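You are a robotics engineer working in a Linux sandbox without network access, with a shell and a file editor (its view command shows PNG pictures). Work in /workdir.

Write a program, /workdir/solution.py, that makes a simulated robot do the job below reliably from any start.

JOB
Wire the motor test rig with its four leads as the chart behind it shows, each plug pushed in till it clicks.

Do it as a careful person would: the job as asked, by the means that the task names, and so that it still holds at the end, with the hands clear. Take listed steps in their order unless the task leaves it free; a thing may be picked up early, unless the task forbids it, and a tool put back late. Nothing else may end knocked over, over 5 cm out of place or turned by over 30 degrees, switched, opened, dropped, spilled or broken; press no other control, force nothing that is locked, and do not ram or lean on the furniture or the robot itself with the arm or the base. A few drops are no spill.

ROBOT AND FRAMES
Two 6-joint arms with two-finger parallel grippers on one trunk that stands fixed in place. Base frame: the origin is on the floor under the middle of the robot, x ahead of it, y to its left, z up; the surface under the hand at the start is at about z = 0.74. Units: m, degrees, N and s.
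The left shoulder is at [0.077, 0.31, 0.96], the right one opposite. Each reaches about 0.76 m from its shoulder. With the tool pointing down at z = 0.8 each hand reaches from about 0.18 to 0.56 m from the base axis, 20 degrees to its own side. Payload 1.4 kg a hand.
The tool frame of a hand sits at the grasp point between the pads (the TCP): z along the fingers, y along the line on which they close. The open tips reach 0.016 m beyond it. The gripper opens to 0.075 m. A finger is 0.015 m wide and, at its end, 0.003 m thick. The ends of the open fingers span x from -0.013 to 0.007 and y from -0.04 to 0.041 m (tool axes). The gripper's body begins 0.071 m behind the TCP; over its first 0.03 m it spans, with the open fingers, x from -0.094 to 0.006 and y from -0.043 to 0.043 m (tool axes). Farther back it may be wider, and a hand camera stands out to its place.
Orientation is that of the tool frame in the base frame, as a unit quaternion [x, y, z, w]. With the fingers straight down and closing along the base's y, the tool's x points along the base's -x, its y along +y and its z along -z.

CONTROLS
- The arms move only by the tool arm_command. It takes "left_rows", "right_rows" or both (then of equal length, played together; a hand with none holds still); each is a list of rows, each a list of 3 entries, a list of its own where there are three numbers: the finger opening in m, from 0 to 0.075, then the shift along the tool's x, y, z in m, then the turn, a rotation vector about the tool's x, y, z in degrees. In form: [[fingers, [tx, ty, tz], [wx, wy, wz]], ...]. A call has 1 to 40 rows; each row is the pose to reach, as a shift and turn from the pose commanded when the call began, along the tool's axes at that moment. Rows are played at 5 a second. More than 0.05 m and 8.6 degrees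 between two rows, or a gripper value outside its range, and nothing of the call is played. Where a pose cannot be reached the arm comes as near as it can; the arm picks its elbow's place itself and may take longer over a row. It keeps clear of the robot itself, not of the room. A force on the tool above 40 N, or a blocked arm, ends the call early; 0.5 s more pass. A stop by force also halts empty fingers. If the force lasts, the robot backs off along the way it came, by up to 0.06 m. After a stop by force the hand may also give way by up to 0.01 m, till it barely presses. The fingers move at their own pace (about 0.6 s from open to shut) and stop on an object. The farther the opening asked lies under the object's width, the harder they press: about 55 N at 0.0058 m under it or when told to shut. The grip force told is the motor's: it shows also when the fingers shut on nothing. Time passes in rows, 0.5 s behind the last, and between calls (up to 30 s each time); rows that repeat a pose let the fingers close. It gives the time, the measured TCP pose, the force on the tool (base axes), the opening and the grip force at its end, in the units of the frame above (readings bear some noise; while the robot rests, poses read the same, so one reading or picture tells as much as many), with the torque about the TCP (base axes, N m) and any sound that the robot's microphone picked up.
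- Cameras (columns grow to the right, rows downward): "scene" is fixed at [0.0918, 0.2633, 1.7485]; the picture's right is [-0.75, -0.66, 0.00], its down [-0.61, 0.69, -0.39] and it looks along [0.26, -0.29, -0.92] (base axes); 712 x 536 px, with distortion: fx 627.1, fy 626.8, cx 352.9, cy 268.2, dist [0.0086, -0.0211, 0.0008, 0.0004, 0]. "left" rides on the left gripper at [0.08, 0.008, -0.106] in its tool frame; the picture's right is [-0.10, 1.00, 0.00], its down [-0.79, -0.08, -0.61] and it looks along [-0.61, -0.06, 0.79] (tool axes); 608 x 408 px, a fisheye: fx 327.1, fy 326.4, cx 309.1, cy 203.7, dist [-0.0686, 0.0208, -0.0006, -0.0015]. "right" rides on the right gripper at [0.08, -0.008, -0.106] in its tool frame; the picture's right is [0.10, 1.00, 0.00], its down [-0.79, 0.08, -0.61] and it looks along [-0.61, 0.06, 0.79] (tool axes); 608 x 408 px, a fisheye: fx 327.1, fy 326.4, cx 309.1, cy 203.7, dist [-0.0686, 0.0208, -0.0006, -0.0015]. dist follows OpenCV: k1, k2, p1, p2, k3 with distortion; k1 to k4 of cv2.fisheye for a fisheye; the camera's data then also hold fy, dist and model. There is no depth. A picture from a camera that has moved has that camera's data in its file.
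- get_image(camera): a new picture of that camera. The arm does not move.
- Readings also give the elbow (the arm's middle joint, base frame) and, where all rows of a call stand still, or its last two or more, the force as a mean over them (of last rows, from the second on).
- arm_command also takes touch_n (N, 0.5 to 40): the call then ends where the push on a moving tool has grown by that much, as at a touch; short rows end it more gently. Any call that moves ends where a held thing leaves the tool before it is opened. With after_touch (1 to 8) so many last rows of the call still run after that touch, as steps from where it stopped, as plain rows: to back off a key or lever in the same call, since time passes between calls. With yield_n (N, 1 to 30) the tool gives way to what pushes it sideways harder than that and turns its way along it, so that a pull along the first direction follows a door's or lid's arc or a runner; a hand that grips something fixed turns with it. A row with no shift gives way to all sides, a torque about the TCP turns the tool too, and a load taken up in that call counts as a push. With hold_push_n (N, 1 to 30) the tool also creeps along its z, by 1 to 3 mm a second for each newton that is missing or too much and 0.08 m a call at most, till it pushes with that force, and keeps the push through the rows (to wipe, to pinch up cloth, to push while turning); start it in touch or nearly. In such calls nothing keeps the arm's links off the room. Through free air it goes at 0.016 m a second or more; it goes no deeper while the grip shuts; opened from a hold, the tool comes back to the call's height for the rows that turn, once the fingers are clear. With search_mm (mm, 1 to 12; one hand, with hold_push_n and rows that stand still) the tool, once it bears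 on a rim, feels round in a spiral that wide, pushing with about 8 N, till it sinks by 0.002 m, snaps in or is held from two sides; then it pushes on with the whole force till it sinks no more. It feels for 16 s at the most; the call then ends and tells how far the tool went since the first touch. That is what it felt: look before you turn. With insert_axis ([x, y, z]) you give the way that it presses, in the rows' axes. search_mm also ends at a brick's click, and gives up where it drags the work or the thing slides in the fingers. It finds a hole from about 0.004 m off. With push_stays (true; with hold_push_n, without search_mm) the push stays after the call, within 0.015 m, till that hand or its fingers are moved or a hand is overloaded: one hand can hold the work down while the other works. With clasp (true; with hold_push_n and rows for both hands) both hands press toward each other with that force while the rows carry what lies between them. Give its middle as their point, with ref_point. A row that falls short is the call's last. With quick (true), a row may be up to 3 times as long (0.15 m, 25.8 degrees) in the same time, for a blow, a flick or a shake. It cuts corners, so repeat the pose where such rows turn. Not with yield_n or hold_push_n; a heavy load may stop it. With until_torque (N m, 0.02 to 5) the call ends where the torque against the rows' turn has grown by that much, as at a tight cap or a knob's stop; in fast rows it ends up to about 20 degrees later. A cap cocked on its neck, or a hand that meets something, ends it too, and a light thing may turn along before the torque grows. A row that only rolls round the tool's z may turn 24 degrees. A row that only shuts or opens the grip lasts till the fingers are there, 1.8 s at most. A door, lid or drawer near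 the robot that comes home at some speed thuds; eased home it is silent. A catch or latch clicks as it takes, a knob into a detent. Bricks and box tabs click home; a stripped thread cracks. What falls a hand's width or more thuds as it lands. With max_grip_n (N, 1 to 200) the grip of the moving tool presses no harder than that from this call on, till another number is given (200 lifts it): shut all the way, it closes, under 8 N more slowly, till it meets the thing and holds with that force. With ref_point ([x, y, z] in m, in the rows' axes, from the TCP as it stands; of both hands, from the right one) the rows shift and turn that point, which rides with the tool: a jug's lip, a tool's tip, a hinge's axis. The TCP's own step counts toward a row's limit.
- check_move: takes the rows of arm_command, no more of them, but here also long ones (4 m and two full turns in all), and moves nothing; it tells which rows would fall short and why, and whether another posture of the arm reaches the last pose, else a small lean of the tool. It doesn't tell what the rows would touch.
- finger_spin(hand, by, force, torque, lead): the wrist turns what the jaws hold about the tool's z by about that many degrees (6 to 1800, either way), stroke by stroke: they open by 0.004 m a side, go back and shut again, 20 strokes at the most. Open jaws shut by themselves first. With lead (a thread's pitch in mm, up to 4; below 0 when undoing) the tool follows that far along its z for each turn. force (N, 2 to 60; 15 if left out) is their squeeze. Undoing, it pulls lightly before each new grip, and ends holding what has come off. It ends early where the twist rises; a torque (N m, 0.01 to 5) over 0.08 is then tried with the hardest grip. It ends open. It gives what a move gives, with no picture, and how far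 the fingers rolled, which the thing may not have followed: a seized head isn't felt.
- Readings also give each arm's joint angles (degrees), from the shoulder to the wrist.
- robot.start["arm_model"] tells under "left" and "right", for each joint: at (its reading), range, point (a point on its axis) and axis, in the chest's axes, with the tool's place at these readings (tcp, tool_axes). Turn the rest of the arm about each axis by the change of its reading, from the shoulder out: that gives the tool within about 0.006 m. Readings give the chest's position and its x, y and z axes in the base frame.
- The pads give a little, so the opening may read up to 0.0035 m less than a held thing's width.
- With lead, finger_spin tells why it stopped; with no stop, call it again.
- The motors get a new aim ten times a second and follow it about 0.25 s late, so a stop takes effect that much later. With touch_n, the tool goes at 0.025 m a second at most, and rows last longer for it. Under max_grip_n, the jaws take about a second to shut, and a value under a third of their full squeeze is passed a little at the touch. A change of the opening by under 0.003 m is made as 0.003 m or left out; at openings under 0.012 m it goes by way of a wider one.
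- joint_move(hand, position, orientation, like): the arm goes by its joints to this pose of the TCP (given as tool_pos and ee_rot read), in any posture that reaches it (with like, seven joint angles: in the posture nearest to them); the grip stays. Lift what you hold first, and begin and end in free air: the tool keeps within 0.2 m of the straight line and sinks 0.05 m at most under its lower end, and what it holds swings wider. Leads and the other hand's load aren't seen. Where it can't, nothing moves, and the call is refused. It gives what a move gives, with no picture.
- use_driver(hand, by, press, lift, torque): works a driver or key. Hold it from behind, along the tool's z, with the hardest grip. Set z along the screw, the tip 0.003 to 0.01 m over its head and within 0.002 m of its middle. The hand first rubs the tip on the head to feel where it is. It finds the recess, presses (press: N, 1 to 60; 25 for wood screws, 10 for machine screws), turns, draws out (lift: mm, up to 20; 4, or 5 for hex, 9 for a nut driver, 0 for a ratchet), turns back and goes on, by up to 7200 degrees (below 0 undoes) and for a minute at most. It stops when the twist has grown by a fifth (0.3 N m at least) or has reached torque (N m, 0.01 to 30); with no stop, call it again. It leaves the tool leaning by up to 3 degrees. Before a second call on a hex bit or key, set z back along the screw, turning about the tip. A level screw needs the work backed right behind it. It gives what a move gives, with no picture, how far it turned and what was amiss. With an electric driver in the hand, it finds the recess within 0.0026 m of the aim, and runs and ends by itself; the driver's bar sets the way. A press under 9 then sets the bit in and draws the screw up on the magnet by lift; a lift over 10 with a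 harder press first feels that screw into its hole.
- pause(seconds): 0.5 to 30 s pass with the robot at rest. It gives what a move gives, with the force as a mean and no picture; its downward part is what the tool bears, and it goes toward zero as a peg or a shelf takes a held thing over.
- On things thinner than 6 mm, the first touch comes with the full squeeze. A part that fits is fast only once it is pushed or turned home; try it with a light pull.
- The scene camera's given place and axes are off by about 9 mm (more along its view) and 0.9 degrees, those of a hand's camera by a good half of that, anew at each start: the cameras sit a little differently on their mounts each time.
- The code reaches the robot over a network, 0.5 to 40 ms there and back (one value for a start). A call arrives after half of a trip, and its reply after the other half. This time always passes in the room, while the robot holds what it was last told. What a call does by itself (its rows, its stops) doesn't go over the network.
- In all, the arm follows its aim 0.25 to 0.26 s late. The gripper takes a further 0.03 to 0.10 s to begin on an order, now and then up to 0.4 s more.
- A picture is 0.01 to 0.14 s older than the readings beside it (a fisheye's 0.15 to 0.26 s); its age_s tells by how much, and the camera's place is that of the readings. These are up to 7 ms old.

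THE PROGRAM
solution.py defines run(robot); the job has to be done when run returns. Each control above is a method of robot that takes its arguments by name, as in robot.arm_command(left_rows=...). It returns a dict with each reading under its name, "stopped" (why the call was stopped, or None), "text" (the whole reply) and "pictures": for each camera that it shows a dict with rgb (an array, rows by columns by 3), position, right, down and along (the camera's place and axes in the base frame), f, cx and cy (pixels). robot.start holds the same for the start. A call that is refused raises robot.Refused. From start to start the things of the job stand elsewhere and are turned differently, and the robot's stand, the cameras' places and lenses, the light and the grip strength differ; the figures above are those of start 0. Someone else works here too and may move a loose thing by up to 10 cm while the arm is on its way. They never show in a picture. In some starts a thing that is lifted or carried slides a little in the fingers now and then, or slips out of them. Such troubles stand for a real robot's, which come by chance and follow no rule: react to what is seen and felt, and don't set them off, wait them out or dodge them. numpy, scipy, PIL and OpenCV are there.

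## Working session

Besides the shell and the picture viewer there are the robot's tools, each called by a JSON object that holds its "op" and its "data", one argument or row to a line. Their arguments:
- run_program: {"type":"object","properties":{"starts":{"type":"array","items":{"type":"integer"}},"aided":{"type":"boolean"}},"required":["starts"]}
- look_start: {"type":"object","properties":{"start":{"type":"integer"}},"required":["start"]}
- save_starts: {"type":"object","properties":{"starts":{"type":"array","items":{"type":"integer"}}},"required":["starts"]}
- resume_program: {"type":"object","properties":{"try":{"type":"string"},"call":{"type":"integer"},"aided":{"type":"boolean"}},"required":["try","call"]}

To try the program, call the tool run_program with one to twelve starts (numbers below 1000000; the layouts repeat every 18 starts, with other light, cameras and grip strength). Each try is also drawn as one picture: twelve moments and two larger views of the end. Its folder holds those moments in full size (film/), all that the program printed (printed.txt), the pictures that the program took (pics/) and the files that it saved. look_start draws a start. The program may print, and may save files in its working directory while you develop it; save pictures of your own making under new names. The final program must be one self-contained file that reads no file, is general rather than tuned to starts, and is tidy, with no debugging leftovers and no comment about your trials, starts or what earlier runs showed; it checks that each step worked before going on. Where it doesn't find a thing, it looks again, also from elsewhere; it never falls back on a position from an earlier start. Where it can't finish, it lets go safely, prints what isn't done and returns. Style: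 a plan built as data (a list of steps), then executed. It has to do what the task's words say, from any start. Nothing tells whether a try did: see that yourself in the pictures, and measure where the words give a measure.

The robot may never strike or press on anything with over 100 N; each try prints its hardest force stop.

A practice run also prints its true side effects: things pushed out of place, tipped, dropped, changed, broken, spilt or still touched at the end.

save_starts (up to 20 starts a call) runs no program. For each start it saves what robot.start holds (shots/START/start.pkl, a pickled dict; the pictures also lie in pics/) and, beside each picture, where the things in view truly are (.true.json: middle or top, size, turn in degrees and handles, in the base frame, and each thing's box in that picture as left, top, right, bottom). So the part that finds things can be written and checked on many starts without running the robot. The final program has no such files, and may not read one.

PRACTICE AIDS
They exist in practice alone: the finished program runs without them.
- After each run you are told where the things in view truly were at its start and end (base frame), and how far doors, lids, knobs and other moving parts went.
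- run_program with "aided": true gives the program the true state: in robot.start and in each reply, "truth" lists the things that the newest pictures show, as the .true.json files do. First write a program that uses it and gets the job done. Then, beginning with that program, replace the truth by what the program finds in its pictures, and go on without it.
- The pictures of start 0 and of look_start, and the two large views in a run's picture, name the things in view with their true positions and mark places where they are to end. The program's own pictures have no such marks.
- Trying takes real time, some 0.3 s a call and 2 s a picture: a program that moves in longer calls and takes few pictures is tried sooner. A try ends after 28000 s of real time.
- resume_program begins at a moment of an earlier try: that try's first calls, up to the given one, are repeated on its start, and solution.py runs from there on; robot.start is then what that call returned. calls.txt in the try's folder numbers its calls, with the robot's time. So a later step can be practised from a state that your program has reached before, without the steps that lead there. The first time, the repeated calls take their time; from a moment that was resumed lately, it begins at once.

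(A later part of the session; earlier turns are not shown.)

```bash
cd /workdir/dev; cat p9_job.py
```

```text
# ---------------------------------------------------------------- handling a plug

EMPTY_LEVEL, CARRY_LEVEL = 0.115, 0.095
WIDE_OPEN = 0.07
PROBE_FORCE, SEATING_FORCES = 15, (24, 27, 30, 30, 32, 32)
# Where round the socket's seen middle the nose is tried, as y and z.
SEEK = 0.0008 * np.array([(0, 0), (0, 0), (0, -1), (0, 1), (1, 0), (-1, 0), (0, 0), (0, -2), (0, 2), (1, -1), (-1, 1),
                          (1, 1), (-1, -1)])


class Handling:
    """One plug's way from the table into a socket, or to a better place on the table."""

    def __init__(self, grasp):
        self.grasp, self.arm, self.plug, self.kind = grasp, grasp.arm, grasp.plug, grasp.plug.kind
        self.taken = self.held = None  # the plug's pose in the tool frame: as it was gripped, and as last seen

    @property
    def place(self):
        return self.arm.tool @ self.held

    def tool_for(self, place):
        return place @ inverse(self.held)

    def see_lying(self):
        view = self.arm.look()
        found, before = self.arm.find_plug(view, self.kind), self.plug.pose
        self.plug.pose = self.arm.plug_for(self.arm.errors)
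        note("lying", view=view, camera=self.arm.camera_for(self.arm.errors), kind=self.kind, place=self.plug.pose, moved=(self.plug.pose, before), tool=(self.arm.tool, self.grasp.tool(self.plug.pose)))
        return found

    def see_held(self):
        self.check_grip()
        view = self.arm.look()
        self.held, share = find_held(view, self.arm.mount, self.kind, self.taken, self.arm.opening)
        note("held", view=view, kind=self.kind, place=self.place, share=share, moved=(self.place, self.arm.tool @ self.taken), hand=self.arm.opening, held=self.held, mount=self.arm.mount)
        if share < 0.45:
            raise Setback("the plug doesn't sit well in the fingers")

    def check_grip(self):
        if not -0.0036 < self.arm.opening - self.grasp.hold.width(self.kind) < 0.0015:
            raise Setback("the fingers don't hold the plug as they should")

    def above(self, height, aside=None):
        aside = self.grasp.aside if aside is None else aside
        return shifted(self.grasp.hold.tool(self.kind, self.plug.pose, aside), z=height)

    def approach(self):
        """Bring the open fingers just over the plug, brushing aside any cord that hangs there."""
        arm, grasp = self.arm, self.grasp
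        arm.grip = grasp.opening
        arm.travel(self.above(0.07), EMPTY_LEVEL)
        arm.watch(self.plug.pose, self.plug.doubt + spread(2, 0.0015))
        if not self.see_lying() and grasp.entry is None:
            raise Setback("the plug isn't where it was seen")
        if grasp.entry is None:
            arm.follow([self.above(0.016)], pace=0.014)
        else:
            arm.grip = NEARLY_SHUT
            arm.follow([self.above(0.06, grasp.entry)] * 3 + [self.above(0.014, grasp.entry)], pace=0.012, rest=1)
            arm.follow([self.above(0.014)], pace=0.005, rest=1)
            arm.fingers(grasp.opening)
        arm.settle(self.above(0.015), 0.002)
        if not self.see_lying():
            raise Setback("the plug isn't where it was seen")

    def straddle(self):
        """Lower the fingers on both sides of the plug."""
        arm, aim = self.arm, np.zeros(3)
        for tolerance in (0.0025, 0.0035, 0.005):
            arm.follow([shifted(self.above(0), *aim)], pace=0.006, free=False)
            self.see_lying()
            miss = arm.tool[:3, 3] - self.above(0)[:3, 3]
            if max(abs(miss @ self.plug.pose[:3, 0]), miss[2]) < tolerance:
                return
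            aim -= 0.7 * np.clip(miss, -0.003, 0.003)
            arm.follow([shifted(arm.tool, z=0.016), shifted(self.above(0.018), *aim)], pace=0.01, rest=2)
        raise Setback("something keeps the fingers from getting down beside the plug")

    def take(self):
        arm, hold = self.arm, self.grasp.hold
        self.approach()
        self.straddle()
        middle = apply(inverse(arm.tool) @ self.plug.pose, (hold.along, 0, 0)) * (1, 0, 1)
        along = unit(self.plug.pose[:3, 0] @ arm.tool[:3, :3] * (1, 0, 1))
        across = np.array([0, -1 if hold.backward else 1, 0])
        self.taken = self.held = pose(np.c_[along, across, np.cross(along, across)], middle - hold.along * along)
        arm.fingers(0.0)
        note("grip", opening=arm.opening)
        self.check_grip()

    def lift(self):
        """Draw the plug up and back, out from under whatever lies across its nose."""
        arm, back = self.arm, -0.022 * self.plug.pose[:2, 0]
        arm.follow([shifted(arm.tool, z=0.006), shifted(arm.tool, *back, 0.018), shifted(arm.tool, *back, 0.035)], pace=0.012)
        self.check_grip()

    def lay_down(self, place):
        self.arm.travel(shifted(self.tool_for(place), z=0.02), CARRY_LEVEL - 0.03, 0.02)
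        self.check_grip()
        self.arm.look()
        self.arm.follow([self.tool_for(place)], pace=0.008, free=False)
        self.plug.pose = self.place
        self.let_go(0.03)

    def let_go(self, room=0.013):
        self.arm.fingers(max(self.grasp.hold.width(self.kind) + room, self.arm.grip))
        self.held = None
        self.arm.follow([shifted(self.arm.tool, x=-0.006, z=0.05)], pace=0.015, rest=1)

    def carry(self, place):
        """The farther the way, the higher it leads, so that the trailing end hops over what lies between."""
        goal = self.tool_for(place)
        self.arm.travel(goal, np.clip(CARRY_RISE * distance(goal, self.arm.tool), CARRY_LEVEL, 0.22), 0.02)

    def plug_in(self, socket):
        """Feel for the socket with light dabs of the nose, then push the plug in till it clicks."""
        arm, nose = self.arm, self.kind.nose[0]
        mouth = shifted(socket_pose(socket), x=-nose)
        # In front of a module of its own colour a plug doesn't show; raised, it has the white chart behind it.
        front = next(module[3] for module in MODULES if module[1] < SOCKETS[socket] < module[0])
        rise = 0.085 if likeness(np.array(front), self.kind.hue) > 0.5 else 0.0
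        self.carry(shifted(mouth, x=-0.022, z=rise))
        self.see_held()
        if rise:
            arm.follow([self.tool_for(shifted(mouth, x=-0.022))], pace=0.02)
            arm.look()
        arm.dab(self.tool_for(shifted(mouth, x=-0.007)), free=True)
        arm.look()
        aim = -0.5 * self.miss(socket)
        note("dry", at=(self.place, mouth))
        for offset in SEEK:
            for _ in range(4):
                arm.dab(self.tool_for(shifted(mouth, 0.002, *(aim + offset))))
                self.check_grip()
                view = arm.look()
                miss = self.miss(socket) - offset
                note("dab", at=(self.place, mouth), offset=offset, miss=miss, view=view, kind=self.kind, place=self.place, hand=arm.opening)
                aim -= 0.6 * np.clip(miss, -0.002, 0.002)
                if np.abs(miss).max() < 0.0009:
                    break
            touched = self.place[0, 3]
            if self.press((PROBE_FORCE, 0, 0)):
                return
            if self.place[0, 3] > min(touched + 0.0015, 0.003 - nose):
                if self.push_home(socket):
                    return
                self.press((-12, 0, 0))
            else:
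                self.touches_face()
            clear = shifted(arm.tool, x=min(0, -0.014 - nose - self.place[0, 3]))
            arm.follow([clear, shifted(clear, z=rise)], pace=0.01, free=False)
            self.see_held()
            if rise:
                arm.follow([clear], pace=0.02)
        raise Setback(f"the plug didn't go into {socket}")

    def miss(self, socket):
        return (apply(self.place, (self.kind.nose[0], 0, 0)) - socket_pose(socket)[:3, 3])[1:]

    def push_home(self, socket):
        """Push ever harder on a plug whose nose is in the socket, leaning against any drift that would jam it."""
        lean = np.zeros(2)
        for force in SEATING_FORCES:
            lean = np.clip(lean - 2000 * (self.miss(socket) - (0, 0.0004)), -8, 8)
            if self.press((force, *lean)):
                return True
        return False

    def press(self, force):
        """Push on the plug where it is; tells whether it clicked."""
        tip = apply(self.place, (self.kind.nose[0], 0, 0))
        heard = len(self.arm.heard)
        self.arm.push(self.tool_for(pose(None, tip + (0.002 - self.kind.nose[0], 0, 0))), self.held[:3, 3], force)
        self.check_grip()
        view = self.arm.look()
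        note("press", force=np.round(force).astype(int).tolist(), heard=self.arm.heard[heard:], place=self.place, view=view, kind=self.kind, hand=self.arm.opening)
        return any(sound in self.arm.heard[heard:] for sound in ("snap", "click"))

    def touches_face(self):
        """The nose rests on the rig's front: that tells how far the plug is from the camera."""
        ray = unit(self.held[:3, 3] - self.arm.mount[:3, 3])
        gap = np.clip(-self.kind.nose[0] - self.place[0, 3], -0.001, 0.004)
        self.taken = pose(self.taken[:3, :3], self.taken[:3, 3] + ray * gap)

    def give_up(self, origin):
        """Put back where it was taken whatever the hand still holds, and lift the hand clear."""
        arm = self.arm
        if self.held is not None and arm.opening > 0.004 and arm.tool[2, 3] > 0.03:
            arm.follow([shifted(arm.tool, x=min(0, -0.05 - arm.tool[0, 3]))], pace=0.01, free=False)
            self.lay_down(origin)
        else:
            self.let_go()


# ---------------------------------------------------------------- the job

CARRY_RISE = 0.6
LEADS = {"motor lead": BLACK, "supply lead": RED, "signal lead": BLUE, "power lead": RED}
CHART = [("motor lead", "STAND IN"), ("motor lead", "DRIVER MOTOR"), ("supply lead", "SUPPLY OUT"), ("supply lead", "METER IN"),
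         ("signal lead", "THROTTLE OUT"), ("signal lead", "DRIVER SIGNAL"), ("power lead", "METER OUT"), ("power lead", "DRIVER POWER")]
LOOKOUTS = [(-0.15, 0.0), (-0.22, 0.05), (-0.12, -0.05), (-0.2, -0.1), (-0.2, 0.1)]
ATTEMPTS = 6


class Job:
    def __init__(self, robot):
        self.left, self.right = self.arms = [Arm(robot, side) for side in ("left", "right")]
        self.table = Table(LEADS)
        self.parked, self.found, self.inspected = set(), set(), True

    def park(self, arm):
        if arm not in self.parked:
            arm.travel(inverse(arm.rig(arm.errors)) @ hand_pose((0.28, 0.45 * arm.outward, 0.99), 0), 0.2, 0.04)
            self.parked.add(arm)

    def call_up(self, arm):
        self.park(self.left if arm is self.right else self.right)
        self.parked.discard(arm)

    @staticmethod
    def lookout(arm, x, y):
        """The nearest pose to this place from which an arm can look down on the table and the rig."""
        places = (hand_pose((x, y + step * arm.outward, 0.23), 0) for step in np.arange(0, 0.5, 0.02))
        return next((place for place in places if arm.strain(place) < 0.5), None)

    def look_down(self, arm, x, y, opening=WIDE_OPEN):
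        self.call_up(arm)
        place = self.lookout(arm, x, y)
        if place is None:
            return None
        arm.grip = opening
        arm.travel(place, EMPTY_LEVEL, 0.04)
        view = arm.look(fingers=True)
        arm.knows_rig |= len(view.marks) >= 8
        if not arm.knows_rig:
            arm.forget_rig()
            return None
        self.table.take_in(view)
        note("survey", view=view, table=self.table)
        return view

    def handiest(self, y):
        return min(self.arms, key=lambda arm: 0.1 * (arm in self.parked) - y * arm.outward)

    def survey(self):
        """Find the rig with both hands' cameras, and the leads before it."""
        for x, aside in LOOKOUTS:
            if self.found == set(KINDS) and all(arm.knows_rig for arm in self.arms):
                return
            for arm in (self.right, self.left):
                self.look_down(arm, x, aside + 0.13 * arm.outward, NEARLY_SHUT)
            for kind in set(KINDS) - self.found:
                if all(plug.fresh for plug in self.table.plugs if plug.kind is kind):
                    self.table.pair_up(kind)
                    self.found.add(kind)

    def find(self, plugs, socket):
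        """Those of the plugs that can be seen now, looked for where they should be and then all over the table."""
        other_end = self.table.other_end(plugs[0])
        expected = min((plug.pose[1, 3] for plug in plugs), key=lambda y: abs(y - SOCKETS[socket]))
        if other_end not in plugs:
            expected = np.clip(expected, other_end.pose[1, 3] - 0.2, other_end.pose[1, 3] + 0.2)
        nearby = [(x, expected + aside) for x, aside in LOOKOUTS[:3]]
        for count, (x, y) in enumerate(nearby + list(product((-0.14, -0.22), (0.17, 0.0, -0.17)))):
            if (all if count < 2 else any)(plug.fresh for plug in plugs):
                break
            y = np.clip(y, -0.22, 0.22)
            self.look_down(self.handiest(y), x, y, (WIDE_OPEN, NEARLY_SHUT)[count % 2])
        return [plug for plug in plugs if plug.fresh]

    def connect(self, lead, socket):
        """Put a loose end of this lead into the socket."""
        failed = []
        for _ in range(ATTEMPTS):
            if socket in self.table.seated or LEADS[lead] not in self.found:
                return
            plugs = self.find([plug for plug in self.table.plugs if plug.lead == lead], socket)
            grasp = choose_grasp([arm for arm in self.arms if arm.knows_rig], self.table, plugs, socket, failed)
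            note("grasp", grasp=grasp, socket=socket)
            if grasp is None:
                return
            grasp.arm.heard = ""
            if not self.handle(grasp, socket):
                failed.append((grasp.plug, grasp.hold))
            if "pop" in grasp.arm.heard:
                self.inspect()

    def handle(self, grasp, socket):
        """Take a plug and bring it where the grasp is meant to; tells whether that worked."""
        self.call_up(grasp.arm)
        self.table.disturbed()
        self.inspected = False
        handling = Handling(grasp)
        try:
            handling.take()
            if grasp.target is not None:
                handling.lift()
                handling.lay_down(grasp.target)
                return True
            if socket not in self.table.seated:
                handling.lift()
                handling.plug_in(socket)
            elif not handling.push_home(socket):
                handling.let_go()
                return False
            self.table.seat(grasp.plug, socket)
            handling.let_go()
            return True
        except Setback as setback:
            note("setback", why=setback)
            try:
                handling.give_up(grasp.plug.pose)
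            except Setback:
                handling.let_go()
            return False

    def inspect(self):
        """Look at every socket that was filled. A plug that stands out is pushed home; one that is gone counts as loose."""
        gaps = {}
        for (x, aside), opening in zip(LOOKOUTS, (WIDE_OPEN, NEARLY_SHUT) * 2):
            for y in (0.13, -0.13):
                unseen = [socket for socket in self.table.seated if socket not in gaps and abs(SOCKETS[socket] - y) < 0.17]
                view = unseen and not self.inspected and self.look_down(self.handiest(y), x, y + aside, opening)
                for socket in unseen if view else []:
                    gap = find_seated(view, self.table.seated[socket].kind, socket_pose(socket))
                    if gap is not None:
                        gaps[socket] = gap
        note("inspect", gaps={k[-5:]: round(v * 1000, 1) for k, v in gaps.items()})
        self.inspected = True
        for socket, gap in gaps.items():
            plug = self.table.seated[socket]
            if gap == np.inf:
                self.table.unseat(socket)
            elif gap > 0.003:
                plug.pose, plug.doubt = shifted(socket_pose(socket), x=-gap), spread(2, 0.001)
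                grasps = plugging_grasps(self.arms, Surroundings(self.table, plug), plug, plug.pose, socket)
                self.handle(min(grasps, key=lambda grasp: grasp.cost), socket)

    def withdraw(self):
        for arm in self.arms:
            self.park(arm)


def run(robot):
    job = Job(robot)
    wiring = [(job.survey,)] + [(job.connect, lead, socket) for lead, socket in CHART] + [(job.inspect,)]
    plan = 3 * wiring + [(job.withdraw,)]
    for action, *details in plan:
        try:
            action(*details)
        except Setback as setback:
            print("Setback:", setback)
    for lead, socket in CHART:
        if socket not in job.table.seated:
            print(f"Not done: the {lead} isn't in {socket}.")
```

```bash
cd /workdir/dev; cat p1_rigdata.py p2_rig.py p3_solids.py
```

```text
# ---------------------------------------------------------------- the rig
# Rig frame: x = 0 on the modules' front and growing into them, y = 0 in their middle, z = 0 on the table.

SOCKET_HEIGHT = 0.0407
SOCKETS = {"SUPPLY OUT": 0.209, "THROTTLE OUT": 0.134, "METER IN": 0.075, "METER OUT": 0.025,
           "DRIVER SIGNAL": -0.030, "DRIVER POWER": -0.080, "DRIVER MOTOR": -0.130, "STAND IN": -0.205}

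# left end, right end, top, colour of the front, colour of the top
MODULES = [(0.250, 0.168, 0.0828, (93, 92, 94), (165, 158, 160)), (0.163, 0.105, 0.0708, (38, 59, 90), (80, 105, 152)),
           (0.100, 0.000, 0.0708, (31, 69, 66), (66, 120, 120)), (-0.005, -0.155, 0.0708, (37, 36, 35), (80, 78, 77)),
           (-0.160, -0.250, 0.0708, (148, 144, 133), (222, 210, 200))]
BASE_COLOUR, TABLE_COLOUR, CHART_COLOUR = (105, 86, 60), (127, 135, 120), (208, 194, 181)

CHART_FOOT, CHART_LEAN = np.array([0.1098, 0.0, 0.0743]), 25.2

# The lettering, line by line: face, level on that face, letter height, and each word's middle (y) and width.
LETTERING = [
    ("front", 0.0606, 0.0088, [("OUT", 0.209, 0.026), ("OUT", 0.134, 0.026), ("IN", 0.075, 0.0123),
                               ("OUT", 0.025, 0.026), ("IN", -0.2056, 0.0123)]),
    ("front", 0.0606, 0.0075, [("SIGNAL", -0.0297, 0.040), ("POWER", -0.0798, 0.040), ("MOTOR", -0.1298, 0.040)]),
    ("top", 0.0087, 0.0072, [("OUT", 0.2091, 0.021), ("OUT", 0.1341, 0.021), ("IN", 0.0751, 0.010),
                             ("OUT", 0.0251, 0.021), ("IN", -0.2056, 0.010), ("SIGNAL", -0.0298, 0.037),
                             ("POWER", -0.0798, 0.037), ("MOTOR", -0.1298, 0.037)]),
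    ("top", 0.0237, 0.0100, [("SUPPLY", 0.2088, 0.051), ("METER", 0.0501, 0.051), ("DRIVER", -0.0799, 0.051),
                             ("STAND", -0.2052, 0.051)]),
    ("top", 0.0237, 0.0070, [("THROTTLE", 0.1341, 0.051)]),
    ("chart", 0.0904, 0.0153, [("SUPPLY", 0.1246, 0.089), ("OUT", 0.0526, 0.0469), ("METER", -0.0557, 0.0778),
                               ("IN", -0.1116, 0.0222)]),
    ("chart", 0.0664, 0.0139, [("METER", 0.1338, 0.0705), ("OUT", 0.0721, 0.0425), ("DRIVER", -0.0280, 0.0761),
                               ("POWER", -0.1092, 0.0761)]),
    ("chart", 0.0428, 0.0124, [("THROTTLE", 0.1213, 0.0963), ("OUT", 0.0502, 0.0381), ("DRIVER", -0.0387, 0.0682),
                               ("SIGNAL", -0.1108, 0.0682)]),
    ("chart", 0.0190, 0.0150, [("DRIVER", 0.1277, 0.0825), ("MOTOR", 0.0407, 0.0813), ("STAND", -0.0802, 0.0752),
                               ("IN", -0.1338, 0.0218)]),
]

# The mouths of the flat sockets whose inside is darker than all round it: width and height.
DARK_MOUTHS = {"SUPPLY OUT": (0.0192, 0.0086), "METER IN": (0.0192, 0.0086), "METER OUT": (0.0192, 0.0086),
               "STAND IN": (0.0190, 0.0073)}

LETTER_WIDTHS = {"I": 278, "M": 833, "W": 944, "O": 778, "G": 778, "E": 667, "P": 667, "S": 667, "V": 667,
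                 "Y": 667, "L": 611, "T": 611}


@dataclass
class Mark:
    """A word on the rig or its chart: its look, and where its middle lies."""
    name: str
    face: str
    middle: np.ndarray
    down: np.ndarray
    texel: float
    look: np.ndarray


def draw_word(word, width, height, texel):
    """The word in white on black, with a margin, at this size of a texel."""
    cells = np.array([LETTER_WIDTHS.get(letter, 722) for letter in word], float)
    fine = 80 / height
    size = np.array([round(width / texel) + 4, round(height / texel) + 6])
    canvas = np.zeros(np.rint(size[::-1] * texel * fine).astype(int), np.uint8)
    middles = canvas.shape[1] / 2 + (np.cumsum(cells) - cells / 2 - cells.sum() / 2) * width * fine / cells.sum()
    for letter, middle in zip(word, middles):
        glyph = np.zeros((160, 160), np.uint8)
        cv2.putText(glyph, letter, (30, 110), cv2.FONT_HERSHEY_SIMPLEX, 3.1, 255, 16)
        x, y, w, h = cv2.boundingRect(glyph)
        left, top = round(middle - w / 2), (canvas.shape[0] - h) // 2
        canvas[top:top + h, left:left + w] |= glyph[y:y + h, x:x + w]
    return cv2.resize(canvas, tuple(size), interpolation=cv2.INTER_AREA).astype(np.float32)


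@lru_cache(None)
def rig_marks():
    marks = []
    chart_up = turn("y", CHART_LEAN)[:, 2]
    for face, level, height, words in LETTERING:
        for word, y, width in words:
            top = next((m[2] for m in MODULES if m[1] < y < m[0]), 0)
            middle, down = {"front": ([0, y, level], [0, 0, -1]), "top": ([level, y, top], [-1, 0, 0]),
                            "chart": (CHART_FOOT + level * chart_up + [0, y, 0], -chart_up)}[face]
            ink = -1 if face == "chart" or y < MODULES[-1][0] else 1
            texel = height / 12
            marks.append(Mark(word, face, np.array(middle, float), np.array(down, float), texel,
                              ink * draw_word(word, width, height, texel)))
    return marks


@lru_cache(None)
def rig_colours():
    """Points on the rig and around it, with the tones to expect there."""
    points, colours = [], []
    for index, y in enumerate(np.arange(-0.258, 0.259, 0.004)):
        stagger = (index * 0.382) % 1
        for left, right, top, front_colour, top_colour in MODULES:
            if right < y < left:
                points += [(0, y, 0.013 + 0.018 * stagger), (0, y, 0.050), (0.003 + 0.03 * stagger, y, top)]
                colours += [front_colour, front_colour, top_colour]
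        points += [(-0.006, y, 0.001 + 0.011 * stagger), (-0.008 - 0.025 * stagger, y, 0)]
        colours += [BASE_COLOUR, TABLE_COLOUR]
        if -0.16 < y < 0.24 and index % 2:
            points.append(CHART_FOOT + [0.003, y, 0.006])
            colours.append(CHART_COLOUR)
    return np.array(points, np.float32), tones(colours)


def rough_camera(view, guess, cover):
    """Search round the guess for the camera pose that makes the rig's colours fit the picture best."""
    points, expected = rig_colours()
    image = tones(cv2.GaussianBlur(view.rgb, (0, 0), 1.2))
    scale = np.array([0.14, 0.14, 0.45], np.float32)

    def costs(steps):
        axes = (Rotation.from_rotvec(steps[:, :3]).as_matrix() @ guess[:3, :3]).astype(np.float32)
        pixels = view.pixels((points - (guess[:3, 3] + steps[:, 3:])[:, None].astype(np.float32)) @ axes)
        seen = view.shows(pixels)
        misfit = (sample(image, pixels) - expected) / scale
        misfit -= (misfit * seen[..., None]).sum(1, keepdims=True) / np.maximum(seen.sum(1), 1)[:, None, None]
        return np.where(seen, 1 - np.exp(-(misfit ** 2).sum(-1)), 0.5).mean(1)

    return nudged(guess, search(costs, cover, 0.001)[0])


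def match_mark(view, camera, mark, reach):
    """Find a mark within `reach` texels of where it should be: its pixel, and that pixel's weights."""
    right = np.array([0.0, -1.0, 0.0])
    ends = view.project(mark.middle + mark.texel * np.array([[0, 0, 0], right, mark.down]), camera)
    stretch = (ends[1:] - ends[0]).T
    facing = np.cross(mark.down, right) @ (camera[:3, 3] - mark.middle) > 0
    if not facing or not view.shows(ends[0]) or abs(np.linalg.det(stretch)) < 1e-3:
        return None
    texels_per_pixel = np.linalg.norm(np.linalg.inv(stretch), axis=1)
    if texels_per_pixel.max() > 3.2:
        return None
    rows, columns = mark.look.shape
    across = (np.arange(columns + 2 * reach) - (columns - 1) / 2 - reach) * mark.texel
    along = (np.arange(rows + 2 * reach) - (rows - 1) / 2 - reach) * mark.texel
    pixels = view.project(mark.middle + across[None, :, None] * right + along[:, None, None] * mark.down, camera)
    if view.shows(pixels[reach:-reach, reach:-reach]).mean() < 0.85:
        return None
    look = cv2.GaussianBlur(mark.look, (0, 0), 0.9 * texels_per_pixel[0], sigmaY=0.9 * texels_per_pixel[1])
    score = cv2.matchTemplate(sample(view.grey, pixels), look, cv2.TM_CCOEFF_NORMED)
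    row, column = np.unravel_index(score.argmax(), score.shape)
    if score[row, column] < 0.68 or not (0 < row < 2 * reach and 0 < column < 2 * reach):
        return None
    shift = np.array([column - reach + peak_offset(score[row, column - 1:column + 2]),
                      row - reach + peak_offset(score[row - 1:row + 2, column])]) * mark.texel
    return view.project(mark.middle + shift[0] * right + shift[1] * mark.down, camera), float(score[row, column])


def peak_offset(three):
    return 0.5 * (three[0] - three[2]) / min(three[0] - 2 * three[1] + three[2], -1e-6)


def fine_camera(view, guess, cover, camera):
    """Refine `camera` on the rig's lettering. Gives the pose, its covariance and the marks that agree with it."""
    for reach, tolerance in ((20, 10), (8, 4), (4, 2)):
        found = [(mark, match_mark(view, camera, mark, reach)) for mark in rig_marks()]
        found = [(mark, hit[0]) for mark, hit in found if hit]
        if len(found) < 3:
            return guess, cover, []
        points, pixels = np.array([m.middle for m, _ in found]), np.array([p for _, p in found])
        noise = np.array([{"front": 0.2, "top": 0.35, "chart": 0.4}[m.face] for m, _ in found])[:, None]
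        step, rest = fit(lambda step: (view.project(points, nudged(guess, step)) - pixels) / noise,
                          difference(camera, guess), cover, tolerance, 10)
        camera = nudged(guess, step)
        errors = np.linalg.norm(view.project(points, camera) - pixels, axis=1)
        agreed = [pair for pair, error in zip(found, errors) if error < 1.2]
    return camera, rest, agreed


# ---------------------------------------------------------------- solids and their outlines

class Solid:
    """A convex body: the hull of its corners, grown all round by `rounding`."""

    def __init__(self, corners, rounding=0.0):
        self.corners, self.rounding = np.array(corners, float), rounding
        hull = ConvexHull(self.corners)
        self.planes = np.unique(hull.equations.round(6), axis=0)
        edges = [(np.delete(hull.simplices[face], k), hull.equations[[face, other]])
                 for face, others in enumerate(hull.neighbors) for k, other in enumerate(others)
                 if face < other and hull.equations[face, :3] @ hull.equations[other, :3] < 0.99999]
        self.ends = self.corners[np.array([ends for ends, _ in edges])]
        self.sides = np.array([sides for _, sides in edges])

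    def hides(self, eye, points, margin=0.0):
        """Which points the body, grown by a margin, covers when seen from the eye."""
        height = self.planes[:, :3] @ eye + self.planes[:, 3] - margin - self.rounding
        rate = (points - eye) @ self.planes[:, :3].T
        crossing = -height / np.where(np.abs(rate) < 1e-12, 1e-12, rate)
        return np.where(rate < 0, crossing, 0).max(-1) < np.where(rate >= 0, crossing, 1).min(-1)

    def edges(self, eye, spacing):
        """Points along the edges that show: where, which way the edge runs, and whether it is part of the outline."""
        facing = self.sides[..., :3] @ eye + self.sides[..., 3] > 0
        sharp = (self.sides[:, 0, :3] * self.sides[:, 1, :3]).sum(1) < 0.5
        outline = facing[:, 0] != facing[:, 1]
        rows = []
        for index in np.flatnonzero(outline | facing.all(1) & sharp):
            (a, b), ridge = self.ends[index], unit(self.sides[index, :, :3].sum(0))
            if np.cross(a - eye, b - a) @ ridge < 0:
                a, b = b, a
            out = self.rounding * (unit(np.cross(a - eye, b - a)) if outline[index] else ridge)
            count = max(1, round(np.linalg.norm(b - a) / spacing))
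            rows += [np.r_[a + out + (b - a) * (k + 0.5) / count, unit(b - a), outline[index]] for k in range(count)]
        rows = np.array(rows)
        return rows[:, :3], rows[:, 3:6], rows[:, 6] > 0

    def cover(self, view, place):
        """The body's outline in a picture, as a polygon; `place` is its pose in the camera's axes."""
        along = np.linspace(0, 1, 6)[:, None, None]
        pixels = view.pixels(apply(place, self.ends[:, 0] * along + self.ends[:, 1] * (1 - along)))
        return cv2.convexHull(np.rint(pixels.reshape(-1, 2)).astype(np.int32))


def block(xs, ys, zs, rounding=0.0):
    xs, ys, zs = np.array([xs, ys, zs]) + [rounding, -rounding]
    return Solid([(x, y, z) for x in xs for y in ys for z in zs], rounding)


def rod(sections, rounding=0.0):
    """A round body along x, from its core's radius at several places."""
    angles = np.radians(np.arange(0, 360, 15))
    return Solid([(x, r * np.cos(a), r * np.sin(a)) for x, r in sections for a in angles], rounding)


def edge_normals(view, place, points, tangents):
    """Pixels of edge points, and the edges' outward directions there."""
    pixels = view.pixels(apply(place, points))
    along = unit(view.pixels(apply(place, points + 1e-4 * tangents)) - pixels)
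    return pixels, np.c_[-along[:, 1], along[:, 0]]


def edge_offsets(view, pixels, normals, reach, liking):
    """How far out along its normal each edge really lies, and how clear it is. `liking` rates inner and outer colours."""
    steps = np.arange(-reach - 1.5, reach + 1.6, 0.5)
    profile = sample(view.rgb, pixels[:, None] + normals[:, None] * steps[:, None])
    inner, outer = profile[:, :-6], profile[:, 6:]
    change = outer - inner
    steepness = ((profile[:, 4:-2] - profile[:, 2:-4]) * unit(change)).sum(-1)
    clarity = steepness * liking(inner, outer)
    best = (clarity * np.exp(-0.5 * (steps[3:-3] / reach) ** 2)).argmax(1)
    row = np.arange(len(pixels))
    rises = (np.diff(profile[row[:, None], best[:, None] + np.arange(7)], axis=1) * change[row, best, None]).sum(-1)
    rises = np.maximum(rises, 0) ** 2 + 1e-9
    return steps[3 + best] + rises @ np.arange(-1.25, 1.3, 0.5) / rises.sum(1), clarity[row, best]


def showing_edges(parts, eye, spacing):
    """The edge points of these bodies that none of the others hides, with the number of the body they belong to."""
    found = []
    for index, part in enumerate(parts):
        points, tangents, outline = part.edges(eye, spacing)
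        shows = ~np.any([other.hides(eye, points, 2e-4) for other in parts if other is not part], axis=0)
        found.append((points[shows], tangents[shows], outline[shows], np.full(shows.sum(), index)))
    return [np.concatenate(column) for column in zip(*found)]


# ---------------------------------------------------------------- the hand

# A finger's cross-sections from tip to root, in tool axes with its pad at y = 0: z, the inner and outer y of the
# face toward the camera, and the x and y of the far edge.
FINGER = [(0.016, 0.0, 0.00266, -0.0047, 0.0), (0.002, 0.0, 0.0052, -0.0175, 0.0),
          (-0.011, 0.0009, 0.0075, -0.0294, 0.0009), (-0.049, 0.004, 0.0234, -0.067, 0.004),
          (-0.066, 0.005, 0.0245, -0.085, 0.005)]
FINGER_BACK = 0.0065
RAIL = ((-0.094, 0.007), (-0.038, 0.038), (-0.100, -0.0635))


@lru_cache(64)
def gripper(opening):
    """The pieces of the two fingers at this opening, and the rail they ride on."""
    rings = [np.array([(FINGER_BACK, inner, z), (FINGER_BACK, outer, z), (x, y, z), (x, y + 0.001, z)])
             for z, inner, outer, x, y in FINGER]
    return [Solid((np.r_[a, b] + [0, opening / 2, 0]) * [1, side, 1])
            for a, b in zip(rings, rings[1:]) for side in (1, -1)] + [block(*RAIL)]


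def hand_mask(view, mount, opening):
    mask = np.zeros(view.grey.shape, np.uint8)
    for part in gripper(round(opening, 4)):
        cv2.fillConvexPoly(mask, part.cover(view, inverse(mount)), 1)
    return cv2.dilate(mask, np.ones((3, 3))) > 0


def find_mount(view, guess, cover, opening):
    """The camera's pose in the tool frame, from the outline of the fingers: pose, covariance, share that agrees."""
    points, tangents, outline, _ = showing_edges(gripper(round(opening, 4)), guess[:3, 3], 0.001)
    use = outline & (points[:, 2] > -0.045)
    points, tangents = points[use], tangents[use]
    normals = edge_normals(view, inverse(guess), points, tangents)[1]
    light = np.log(cv2.GaussianBlur(view.grey, (0, 0), 1.5) + 12)

    def costs(shifts):
        pixels = view.project(points[::2] - shifts[:, None], guess)
        inner, outer = sample(light, pixels - 2.5 * normals[::2]), sample(light, pixels + 2.5 * normals[::2])
        return -np.clip(outer - inner, -0.5, 0.5).mean(1)

    def darker_inside(inner, outer):
        return inner.mean(-1) < 0.7 * outer.mean(-1)

    step = np.r_[0, 0, 0, search(costs, cover[3:, 3:], 0.001, rounds=25)[0]]
    for reach in (4, 2, 2):
        pixels, normals = edge_normals(view, inverse(nudged(guess, step)), points, tangents)
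        offsets, clarity = edge_offsets(view, pixels, normals, reach, darker_inside)
        found, weight = pixels + normals * offsets[:, None], (clarity > 6)[:, None] / 1.5

        def misfit(step):
            return ((view.project(points, nudged(guess, step)) - found) * normals).sum(1, keepdims=True) * weight

        step, rest = fit(misfit, step, cover, 0.15 * reach)
    return nudged(guess, step), rest, np.mean((clarity > 6) & (np.abs(offsets) < 1))
```

```bash
cd /workdir/dev; cat p4_plugs.py p5_kin.py; cat xlib.py lib.py brief.sh
```

```text
# ---------------------------------------------------------------- the plugs
# Plug frame: the origin on the axis where the nose leaves the body, x along the nose, z across the flat side.

@dataclass(frozen=True)
class Kind:
    """A kind of lead: the hues of its plugs and cord, the size of body and nose, and how round their edges are."""
    name: str
    hue: tuple
    cord_hue: tuple
    round: bool
    body: tuple
    nose: tuple
    rounding: tuple


# A hue is an angle on the colour circle, how far it may be off, and how strong the colour usually is.
RED = Kind("red", (70, 19, 0.45), (3, 13, 0.45), False, (0.028, 0.021, 0.0108), (0.010, 0.018, 0.0078), (0.001, 0.0007))
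BLUE = Kind("blue", (-121, 22, 0.33), (-121, 22, 0.3), True, (0.028, 0.012, 0.012), (0.014, 0.0035, 0.0035), (0.0005, 0.0015))
BLACK = Kind("black", (30, 16, 0.42), None, False, (0.028, 0.021, 0.0108), (0.010, 0.018, 0.006), (0.001, 0.0007))
KINDS = (RED, BLUE, BLACK)
SLEEVE = 0.008
EDGE_NOISE = 1.2
LYING_DOUBT = spread((7, 7, 6), (0.005, 0.005, 0.0035))


@lru_cache(None)
def plug_parts(kind):
    """Body, nose and the cord's sleeve."""
    (length, width, height), (nose, nose_width, nose_height), (body_round, nose_round) = kind.body, kind.nose, kind.rounding
    sleeve = rod([(-length, 0.004), (-length - SLEEVE, 0.003)])
    if kind.round:
        return [rod([(x, width / 2 - body_round) for x in (body_round - length, -body_round)], body_round),
                rod([(x, nose_width / 2 - nose_round) for x in (0, nose - nose_round)], nose_round), sleeve]
    return [block((-length, 0), (-width / 2, width / 2), (-height / 2, height / 2), body_round),
            block((-0.002, nose), (-nose_width / 2, nose_width / 2), (-nose_height / 2, nose_height / 2), nose_round), sleeve]


def tint(rgb, hue):
    """How strongly pixels have this hue: 0 not at all, 1 as strongly as is usual."""
    angle, width, usual = hue
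    a, b = rgb[..., 0] - rgb[..., 1], rgb[..., 1] - rgb[..., 2]
    off = (np.degrees(np.arctan2(b, a)) - angle + 180) % 360 - 180
    return np.exp(-(off / width) ** 4) * np.hypot(a, b) / (rgb.max(axis=-1) + 12) / usual


def likeness(rgb, hue):
    return np.clip(2 * tint(rgb, hue) - 0.7, 0, 1)


def plug_edges(view, camera, kind, place, hand):
    """The visible outline of a plug's coloured part: points, their pixels, outward normals and share of the outline.

    `hand` is None, or the opening of the fingers that hold the plug.
    """
    parts, eye = plug_parts(kind), apply(inverse(place), camera[:3, 3])
    points, tangents, outline, part = showing_edges(parts, eye, 0.001)
    pixels, normals = edge_normals(view, inverse(camera) @ place, points, tangents)
    if kind.round:
        use = outline & (part == 0)
    else:
        beyond = points + 0.05 * unit(points - eye)
        use = outline & ((part == 0) & ~parts[1].hides(eye, beyond) | (part == 1) & ~parts[0].hides(eye, beyond))
    if hand is None:
        use &= view.shows(pixels)
    else:
        use &= ~np.any([piece.hides(camera[:3, 3], apply(place, points), -0.0003)
                        for piece in gripper(round(hand, 4))[:4]], axis=0)
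    lengths = np.linalg.norm(view.project(apply(place, points + 0.001 * tangents), camera) - pixels, axis=1)
    return points[use], pixels[use], normals[use], lengths[use]


def rough_plug(view, camera, kind, guess, cover, hand=None):
    """Search round the guess for the pose at which the plug's outline parts its colour from the rest."""
    points, _, normals, lengths = plug_edges(view, camera, kind, guess, hand)
    if len(points) < 10:
        return guess
    image = cv2.GaussianBlur(np.minimum(tint(view.rgb, kind.hue), 1), (0, 0), 1.5)

    def costs(steps):
        turned = np.einsum("nij,pj->npi", Rotation.from_rotvec(steps[:, :3]).as_matrix() @ guess[:3, :3], points)
        pixels = view.project(turned + guess[:3, 3] + steps[:, None, 3:], camera)
        return (sample(image, pixels + 2.5 * normals) - sample(image, pixels - 2.5 * normals)) @ lengths / lengths.sum()

    return nudged(guess, search(costs, cover, 0.002, 500, 30)[0])


def plug_evidence(view, camera, kind, place, reach, hand):
    """The plug's edge points, the pixels where they are found, the edges' normals and how much each one counts."""
    points, pixels, normals, lengths = plug_edges(view, camera, kind, place, hand)
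    if not len(points):
        return points, pixels, normals, lengths

    def liking(inner, outer):
        inside, outside = tint(inner, kind.hue), tint(outer, kind.hue)
        return np.clip(2.5 * inside - 0.4, 0, 1) * np.clip(0.35 + 2 * (inside - outside), 0.1, 1)

    offsets, clarity = edge_offsets(view, pixels, normals, reach, liking)
    return points, pixels + normals * offsets[:, None], normals, np.clip(clarity / 8 - 0.3, 0, 1) * np.sqrt(lengths / 2.5)


def fine_plug(view, camera, kind, guess, cover, place, hand=None):
    """Refine `place` on the plug's edges: pose, covariance, and the share of the edges that are where they should be.

    Blur makes a plug look a little larger or smaller than it is; that is a seventh unknown, in pixels.
    """
    for reach in (5, 3, 2, 2):
        points, found, normals, weight = plug_evidence(view, camera, kind, place, reach, hand)
        if weight.sum() < 5:
            return guess, cover, 0.0

        def errors(step):
            pixels = view.project(apply(nudged(guess, step[:6]), points), camera)
            return ((pixels - found) * normals).sum(1, keepdims=True) + step[6]

        step, rest = fit(lambda step: errors(step) * weight[:, None] / EDGE_NOISE, np.r_[difference(place, guess), 0],
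                         block_diag(cover, 0.4 ** 2), 0.3 * reach / EDGE_NOISE)
        place = nudged(guess, step[:6])
    return place, rest[:6, :6], float(np.mean((weight > 0.15) & (np.abs(errors(step)[:, 0]) < 0.8)))


def find_held(view, mount, kind, taken, opening):
    """The pose of a plug in the tool frame, and the share of its edges that agree. It was gripped in the pose `taken`.

    A picture says little about the plug's distance, so that is left nearly as it was.
    """
    ray, axes = unit(taken[:3, 3] - mount[:3, 3]), taken[:3, :3]
    across, cover = np.eye(3) - np.outer(ray, ray), spread((1 if kind.round else 6, 5, 1.5), (0.003, 0.0007, 0.003))
    cover[:3, :3] = axes @ cover[:3, :3] @ axes.T
    cover[3:, 3:] = across @ cover[3:, 3:] @ across + 0.0015 ** 2 * np.outer(ray, ray)
    place, _, share = fine_plug(view, mount, kind, taken, cover, rough_plug(view, mount, kind, taken, cover, opening), opening)
    return place, share


def find_seated(view, kind, home):
    """How far a plug stands out of the socket at `home`: None if the picture doesn't show it, infinite if there is no plug."""
    back = [[(-kind.body[0] + along, across, kind.body[2] / 3) for along in (0.003, 0.006, 0.009) for across in (-0.003, 0, 0.003)]]
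    if not view.shows(view.project(apply(home, [(0, 0, 0), (-0.045, -0.012, 0), (-0.045, 0.012, 0)]))).all():
        return None
    place = rough_plug(view, view.pose, kind, home, spread(0.5, (0.005, 0.0005, 0.0005)))
    there = sample(likeness(view.rgb, kind.hue), view.project(apply(place, back))).mean() > 0.4
    return home[0, 3] - place[0, 3] if there else np.inf


def silhouette(view, parts, place, grow=0):
    mask = np.zeros(view.grey.shape, np.uint8)
    for part in parts:
        cv2.fillConvexPoly(mask, part.cover(view, inverse(view.pose) @ place), 1)
    return cv2.dilate(mask, np.ones((2 * grow + 1, 2 * grow + 1))) > 0


def cord_likeness(view, kind):
    """How much each pixel looks like this kind's cord; a black one is whatever is dull and much darker than around."""
    if kind.cord_hue:
        return likeness(view.rgb, kind.cord_hue)
    around = cv2.medianBlur(np.clip(view.grey, 0, 255).astype(np.uint8), 25) + 12.0
    dark = np.clip(2.5 * np.log(around / (view.grey + 12)) - 0.7, 0, 1)
    return (dark * np.exp(-(tones(view.rgb)[..., :2] ** 2).sum(-1) / 0.47 ** 2)).astype(np.float32)


def lying(kind, x, y, heading):
    """The pose of a plug that lies flat on the table with the middle of its body at this place."""
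    return pose(turn("z", heading), (x, y, kind.body[2] / 2)) @ pose(None, (kind.body[0] / 2, 0, 0))


def best_lying(view, kind, colour, cord, spots):
    """Of all headings and these pixels for its middle, the one that fits a plug best: score and pose."""
    middle = view.on_level(spots.mean(axis=0), kind.body[2] / 2)[0]
    shifts = (spots - view.project(middle))[:, None]
    tail = np.outer(np.arange(-0.052, -0.037, 0.002), (1, 0, 0))
    best = (0.0, None)
    for heading in range(0, 360, 12):
        place = lying(kind, *middle[:2], heading)
        points, tangents, outline, part = showing_edges(plug_parts(kind), apply(inverse(place), view.pose[:3, 3]), 0.003)
        use = outline & (part <= (0 if kind.round else 1))
        pixels, normals = edge_normals(view, inverse(view.pose) @ place, points[use], tangents[use])
        inner, outer = (sample(colour, pixels + way * 1.8 * normals + shifts) for way in (-1, 1))
        scores = (inner - 0.6 * outer).mean(1) + 0.25 * sample(cord, view.project(apply(place, tail)) + shifts).mean(1)
        if scores.max() > best[0]:
            found = view.on_level(spots[scores.argmax()], kind.body[2] / 2)[0]
            best = (scores.max(), lying(kind, *found[:2], heading))
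    return best


def find_plugs(view, kind, region):
    """The plugs of a kind that lie in this region of a placed picture: score, pose and covariance, best first."""
    colour = likeness(view.rgb, kind.hue) * region
    cord = cv2.dilate(cord_likeness(view, kind), np.ones((3, 3)))
    found = []
    while len(found) < 6:
        depth = cv2.distanceTransform((colour > 0.5).astype(np.uint8), cv2.DIST_L2, 3)
        _, deepest, _, peak = cv2.minMaxLoc(depth)
        if deepest < 2.8:
            break
        blobs = cv2.connectedComponents((depth > 0.55 * deepest).astype(np.uint8))[1]
        blob = blobs == blobs[peak[::-1]]
        spots = np.argwhere(blob)[:, ::-1].astype(float)
        score, place = best_lying(view, kind, colour, cord, spots[::1 + len(spots) // 500])
        if score > 0.5:
            place, doubt, _ = fine_plug(view, view.pose, kind, place, LYING_DOUBT, place)
            found.append((score, place, doubt))
            blob = silhouette(view, plug_parts(kind), place, 1)
        colour[blob] = 0
        colour[peak[::-1]] = 0
    return sorted(found, key=lambda hit: -hit[0])


# ---------------------------------------------------------------- the arms

class Chain:
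    """An arm's kinematics over its six joints, in the base frame; angles in degrees."""

    def __init__(self, model, chest):
        self.moving = [i for i, axis in enumerate(model["axis"]) if np.linalg.norm(axis) > 0.5]
        self.rest = np.array(model["at"])[self.moving]
        self.limits = np.array(model["range"])[self.moving]
        self.points = apply(chest, model["point"])[self.moving]
        axes = np.array(model["axis"])[self.moving] @ chest[:3, :3].T
        self.axes = axes / np.linalg.norm(axes, axis=1, keepdims=True)
        tool_axes = Rotation.from_matrix(np.array(model["tool_axes"]).T).as_matrix()
        self.tool = chest @ pose(tool_axes, model["tcp"])

    def forward(self, angles):
        """The tool's pose, and how it turns and shifts with each joint (per degree)."""
        frame, axes, points = np.eye(4), [], []
        for point, axis, angle in zip(self.points, self.axes, np.radians(angles - self.rest)):
            axes.append(frame[:3, :3] @ axis)
            points.append(apply(frame, point))
            rotation = rotation_of(axis * angle)
            frame = frame @ pose(rotation, point - rotation @ point)
        tool = frame @ self.tool
        return tool, np.radians(np.c_[axes, np.cross(axes, tool[:3, 3] - points)].T)

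    def solve(self, goal, start, margins=0.0):
        """Joint angles within their ranges that reach the goal, or else its place rather than its turn; and whether they do."""
        low, high = self.limits[:, 0] + margins, self.limits[:, 1] - margins
        angles, weight = np.clip(start, low, high), np.array([0.04, 0.04, 0.04, 1, 1, 1])
        for _ in range(40):
            tool, slopes = self.forward(angles)
            error, free = difference(goal, tool), np.ones(6, bool)
            if np.abs(error).max() < 3e-5:
                return angles, True
            for _ in range(3):
                weighted = slopes * weight[:, None] * free
                step = np.linalg.solve(weighted.T @ weighted + 1e-10 * np.eye(6), weighted.T @ (error * weight))
                free &= np.where(step > 0, angles < high, angles > low)
            if np.abs(step * free).max() < 1e-4:
                break
            angles = np.clip(angles + step / max(1, np.abs(step).max() / 15), low, high)
        return angles, False


from lib import *
import lib, pickle, time, json, glob, os, sys, traceback
np.set_printoptions(linewidth=200,suppress=True)
def dd(a,b):
    d=difference(a,b); return f'{np.degrees(d[:3]).round(1)} {(d[3:]*1000).round(1)}'
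def origin_of(s):
    s%=18; return np.array({1:(0.49,-0.074),2:(0.49,-0.074),3:(0.54,0.076),16:(0.54,0.076),7:(0.54,-0.024)}.get(s,(0.49,-0.024))+(0.74,))
def start_truth(s):
    T={}
    for f in glob.glob(f'/workdir/shots/{s}/pics/*.true.json'):
        d=json.load(open(f)); d=d if isinstance(d,list) else d.get('things',d)
        for t in d: T[t['name'],tuple(t['centre'])]=t
    return list(T.values())
def sheet(T,n,name='/workdir/view/a.png'):
    T=list(T)
    while len(T)%n: T.append(T[0]*0)
    cv2.imwrite(name,np.vstack([np.hstack(T[k:k+n]) for k in range(0,len(T),n)]))
KIND={k.name:k for k in KINDS}
class Logged:
    """Counts calls, keeps the newest reply and picture name."""
    def __init__(s,robot): s.robot=robot; s.start=robot.start; s.Refused=robot.Refused; s.last=robot.start; s.n=0; s.truth=None; s.pic=None; s.calls=[]
    def __getattr__(s,name):
        if name.startswith('__'): raise AttributeError(name)
        def call(**kw):
            r=getattr(s.robot,name)(**kw); s.n+=1
            if 'time' in r: s.last=r
            if r.get('truth'): s.truth=r['truth']
            if name=='get_image': s.pic=(s.n,kw['camera'])
            if r.get('stopped') or r.get('heard'): out(f"   !{s.n} {r.get('stopped') or ''} {r.get('heard') or ''}")
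            s.calls.append((name,kw,{k:v for k,v in r.items() if k not in('pictures','text')}))
            return r
        return call
LOG=[]; LINES=[]; CTX={}
def out(line): LINES.append(line)
def true_near(kind,place):
    R=CTX['robot']; T=[t for t in R.truth or [] if 'plug' in t['name'] and t['name'].startswith(kind.name)]
    if not T: return ''
    c=apply(place,[(kind.nose[0]-0.036)/2,0,0])+CTX['origin']
    t=min(T,key=lambda t:np.linalg.norm(c-t['centre']))
    return f" T{((c-t['centre'])*1000).round(1)} {(heading_of(place)-t['yaw']-90+180)%360-180:.0f} {t.get('tilt')}"
def note(tag,**kw):
    R=CTX['robot']; e=dict(tag=tag,n=R.n,pic=R.pic,time=R.last['time']); s=f"{R.n} {tag}"
    for k,v in kw.items():
        if k=='view': e['camera']=v.pose; e['marks']=len(v.marks); s+=f' m{len(v.marks)}'
        elif k=='kind': e[k]=v.name
        elif k=='camera': e[k]=v
        elif k=='table':
            e['plugs']=[(p.kind.name,p.lead,p.pose,p.fresh) for p in v.plugs]; e['cords']={k.name:np.packbits(c) for k,c in v.cords.items()}; e['seated']={a:b.kind.name for a,b in v.seated.items()}
            s+=' '+' '.join(f"{p.lead[:3]}({p.pose[0,3]*1000:.0f},{p.pose[1,3]*1000:.0f},{heading_of(p.pose):.0f})" for p in v.plugs if p.fresh)
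        elif k=='grasp':
            if v: s+=f" {v.plug.lead} {v.arm.side} at({v.plug.pose[0,3]*1000:.0f},{v.plug.pose[1,3]*1000:.0f},{heading_of(v.plug.pose):.0f}) H{v.hold.pitch}/{v.hold.along*1000:.0f}{'b'*v.hold.backward} op{v.opening*1000:.0f} as{v.aside*1000:.0f} en{v.entry if v.entry is None else round(v.entry*1000)} c{v.cost:.2f}"+('' if v.target is None else f" to({v.target[0,3]*1000:.0f},{v.target[1,3]*1000:.0f},{heading_of(v.target):.0f})")
        elif isinstance(v,tuple) and len(v)==2 and np.shape(v[0])==(4,4): e[k]=v; s+=f' {k}{dd(*v)}'
        elif np.shape(v)==(4,4):
            e[k]=v
            if k=='place' and tag in('press','seat'): s+=' '+dd(v,pose(None,(0,min(SOCKETS.values(),key=lambda y:abs(y-v[1,3])),SOCKET_HEIGHT)))
        elif k=='hand': e[k]=v
        elif isinstance(v,np.ndarray): e[k]=v; s+=f' {k}{(v*1000).round(1)}'
        elif isinstance(v,float): e[k]=v; s+=f' {k}={v:.3g}'
        else: e[k]=str(v); s+=f' {k}={v}'
    if 'place' in kw and 'kind' in kw: s+=true_near(kw['kind'],kw['place'])
    LOG.append(e)
    if tag=='lying' and LOG[-2]['tag']=='_fit': s+=f" sh{LOG[-2]['share']:.2f}"
    if tag[0]!='_': out(s)
lib.note=note
def harness(robot,work=None):
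    R=Logged(robot); s=int(os.getcwd().split('start')[-1]); CTX.update(robot=R,origin=origin_of(s)); LOG.clear(); LINES.clear(); t0=time.process_time()
    try: (work or lib.run)(R)
    except Exception: out(traceback.format_exc()); print(traceback.format_exc()[-600:])
    finally:
        open('notes.txt','w').write('\n'.join(LINES)+'\n'); pickle.dump(dict(log=LOG,calls=R.calls),open('log.pkl','wb'))
        print(verdict(R,s),f"calls {R.n} t {R.last['time']:.0f} cpu {time.process_time()-t0:.0f} setbacks {sum(e['tag']=='setback' for e in LOG)} dabs {sum(e['tag']=='dab' for e in LOG)} snaps {sum('snap' in e.get('heard','') for e in LOG)}")
def verdict(R,s):
    T=[t for t in R.truth or [] if 'plug' in t['name']]; o=origin_of(s)
    return 'seen in:%d'%sum(any(np.abs(np.array(t['centre'])-o-(-0.012,y,0.042)).max()<0.0025 for t in T) for y in SOCKETS.values())
@lru_cache(8)
def run_log(run): return pickle.load(open(run+'/log.pkl','rb'))
def load_view(run,pic):
    k=sum(c[0]=='get_image' for c in run_log(run)['calls'][:pic[0]])-1
    F=sorted((f for f in glob.glob(f'{run}/pics/*.png') if not os.path.basename(f).startswith('000')),key=lambda f:int(os.path.basename(f).split('_')[0])); f=F[k]
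    d=json.load(open(f[:-3]+'json')); d['rgb']=cv2.imread(f)[...,::-1]
    return View(d)
def rundir(n):
    n=str(n); a,b=(n.split(".")+["*"])[:2]
    return glob.glob(f"/workdir/runs/{int(a):03d}_start{b}")[0]
import glob,os
_d=os.path.dirname(os.path.abspath(__file__))
for _f in sorted(glob.glob(_d+'/p[0-9]*.py')): exec(compile(open(_f).read(),_f,'exec'))
#!/bin/bash
# brief.sh RUN[.START] : one line per grasp with what followed
for d in /workdir/runs/$(printf %03d ${1%%.*})_start$([[ $1 == *.* ]] && echo ${1##*.} || echo '*'); do echo "== ${d##*/}"
awk '/ grasp /||/ grasp$/{if(l)print l; l=$0; sub(/ grasp/,"",l); sub(/ lead/,"",l); sub(/socket=/,"",l); l=l" |"; next}
/ dab /{l=l"."; next} / press /{l=l ($0~/snap/?"S":"p"); next} / survey /{l=l"o"; next}
/setback/{s=$0; sub(/.*why=/,"",s); l=l" ["$1" "substr(s,1,42)"]"; next} /!.*(pop|thud)/{l=l" "$1 $NF; next} /!.*force/{l=l" "$1"F"; next} /Error|inspect/{l=l" "$0} END{print l}' $d/notes.txt | cut -c1-${2:-200}; done
```

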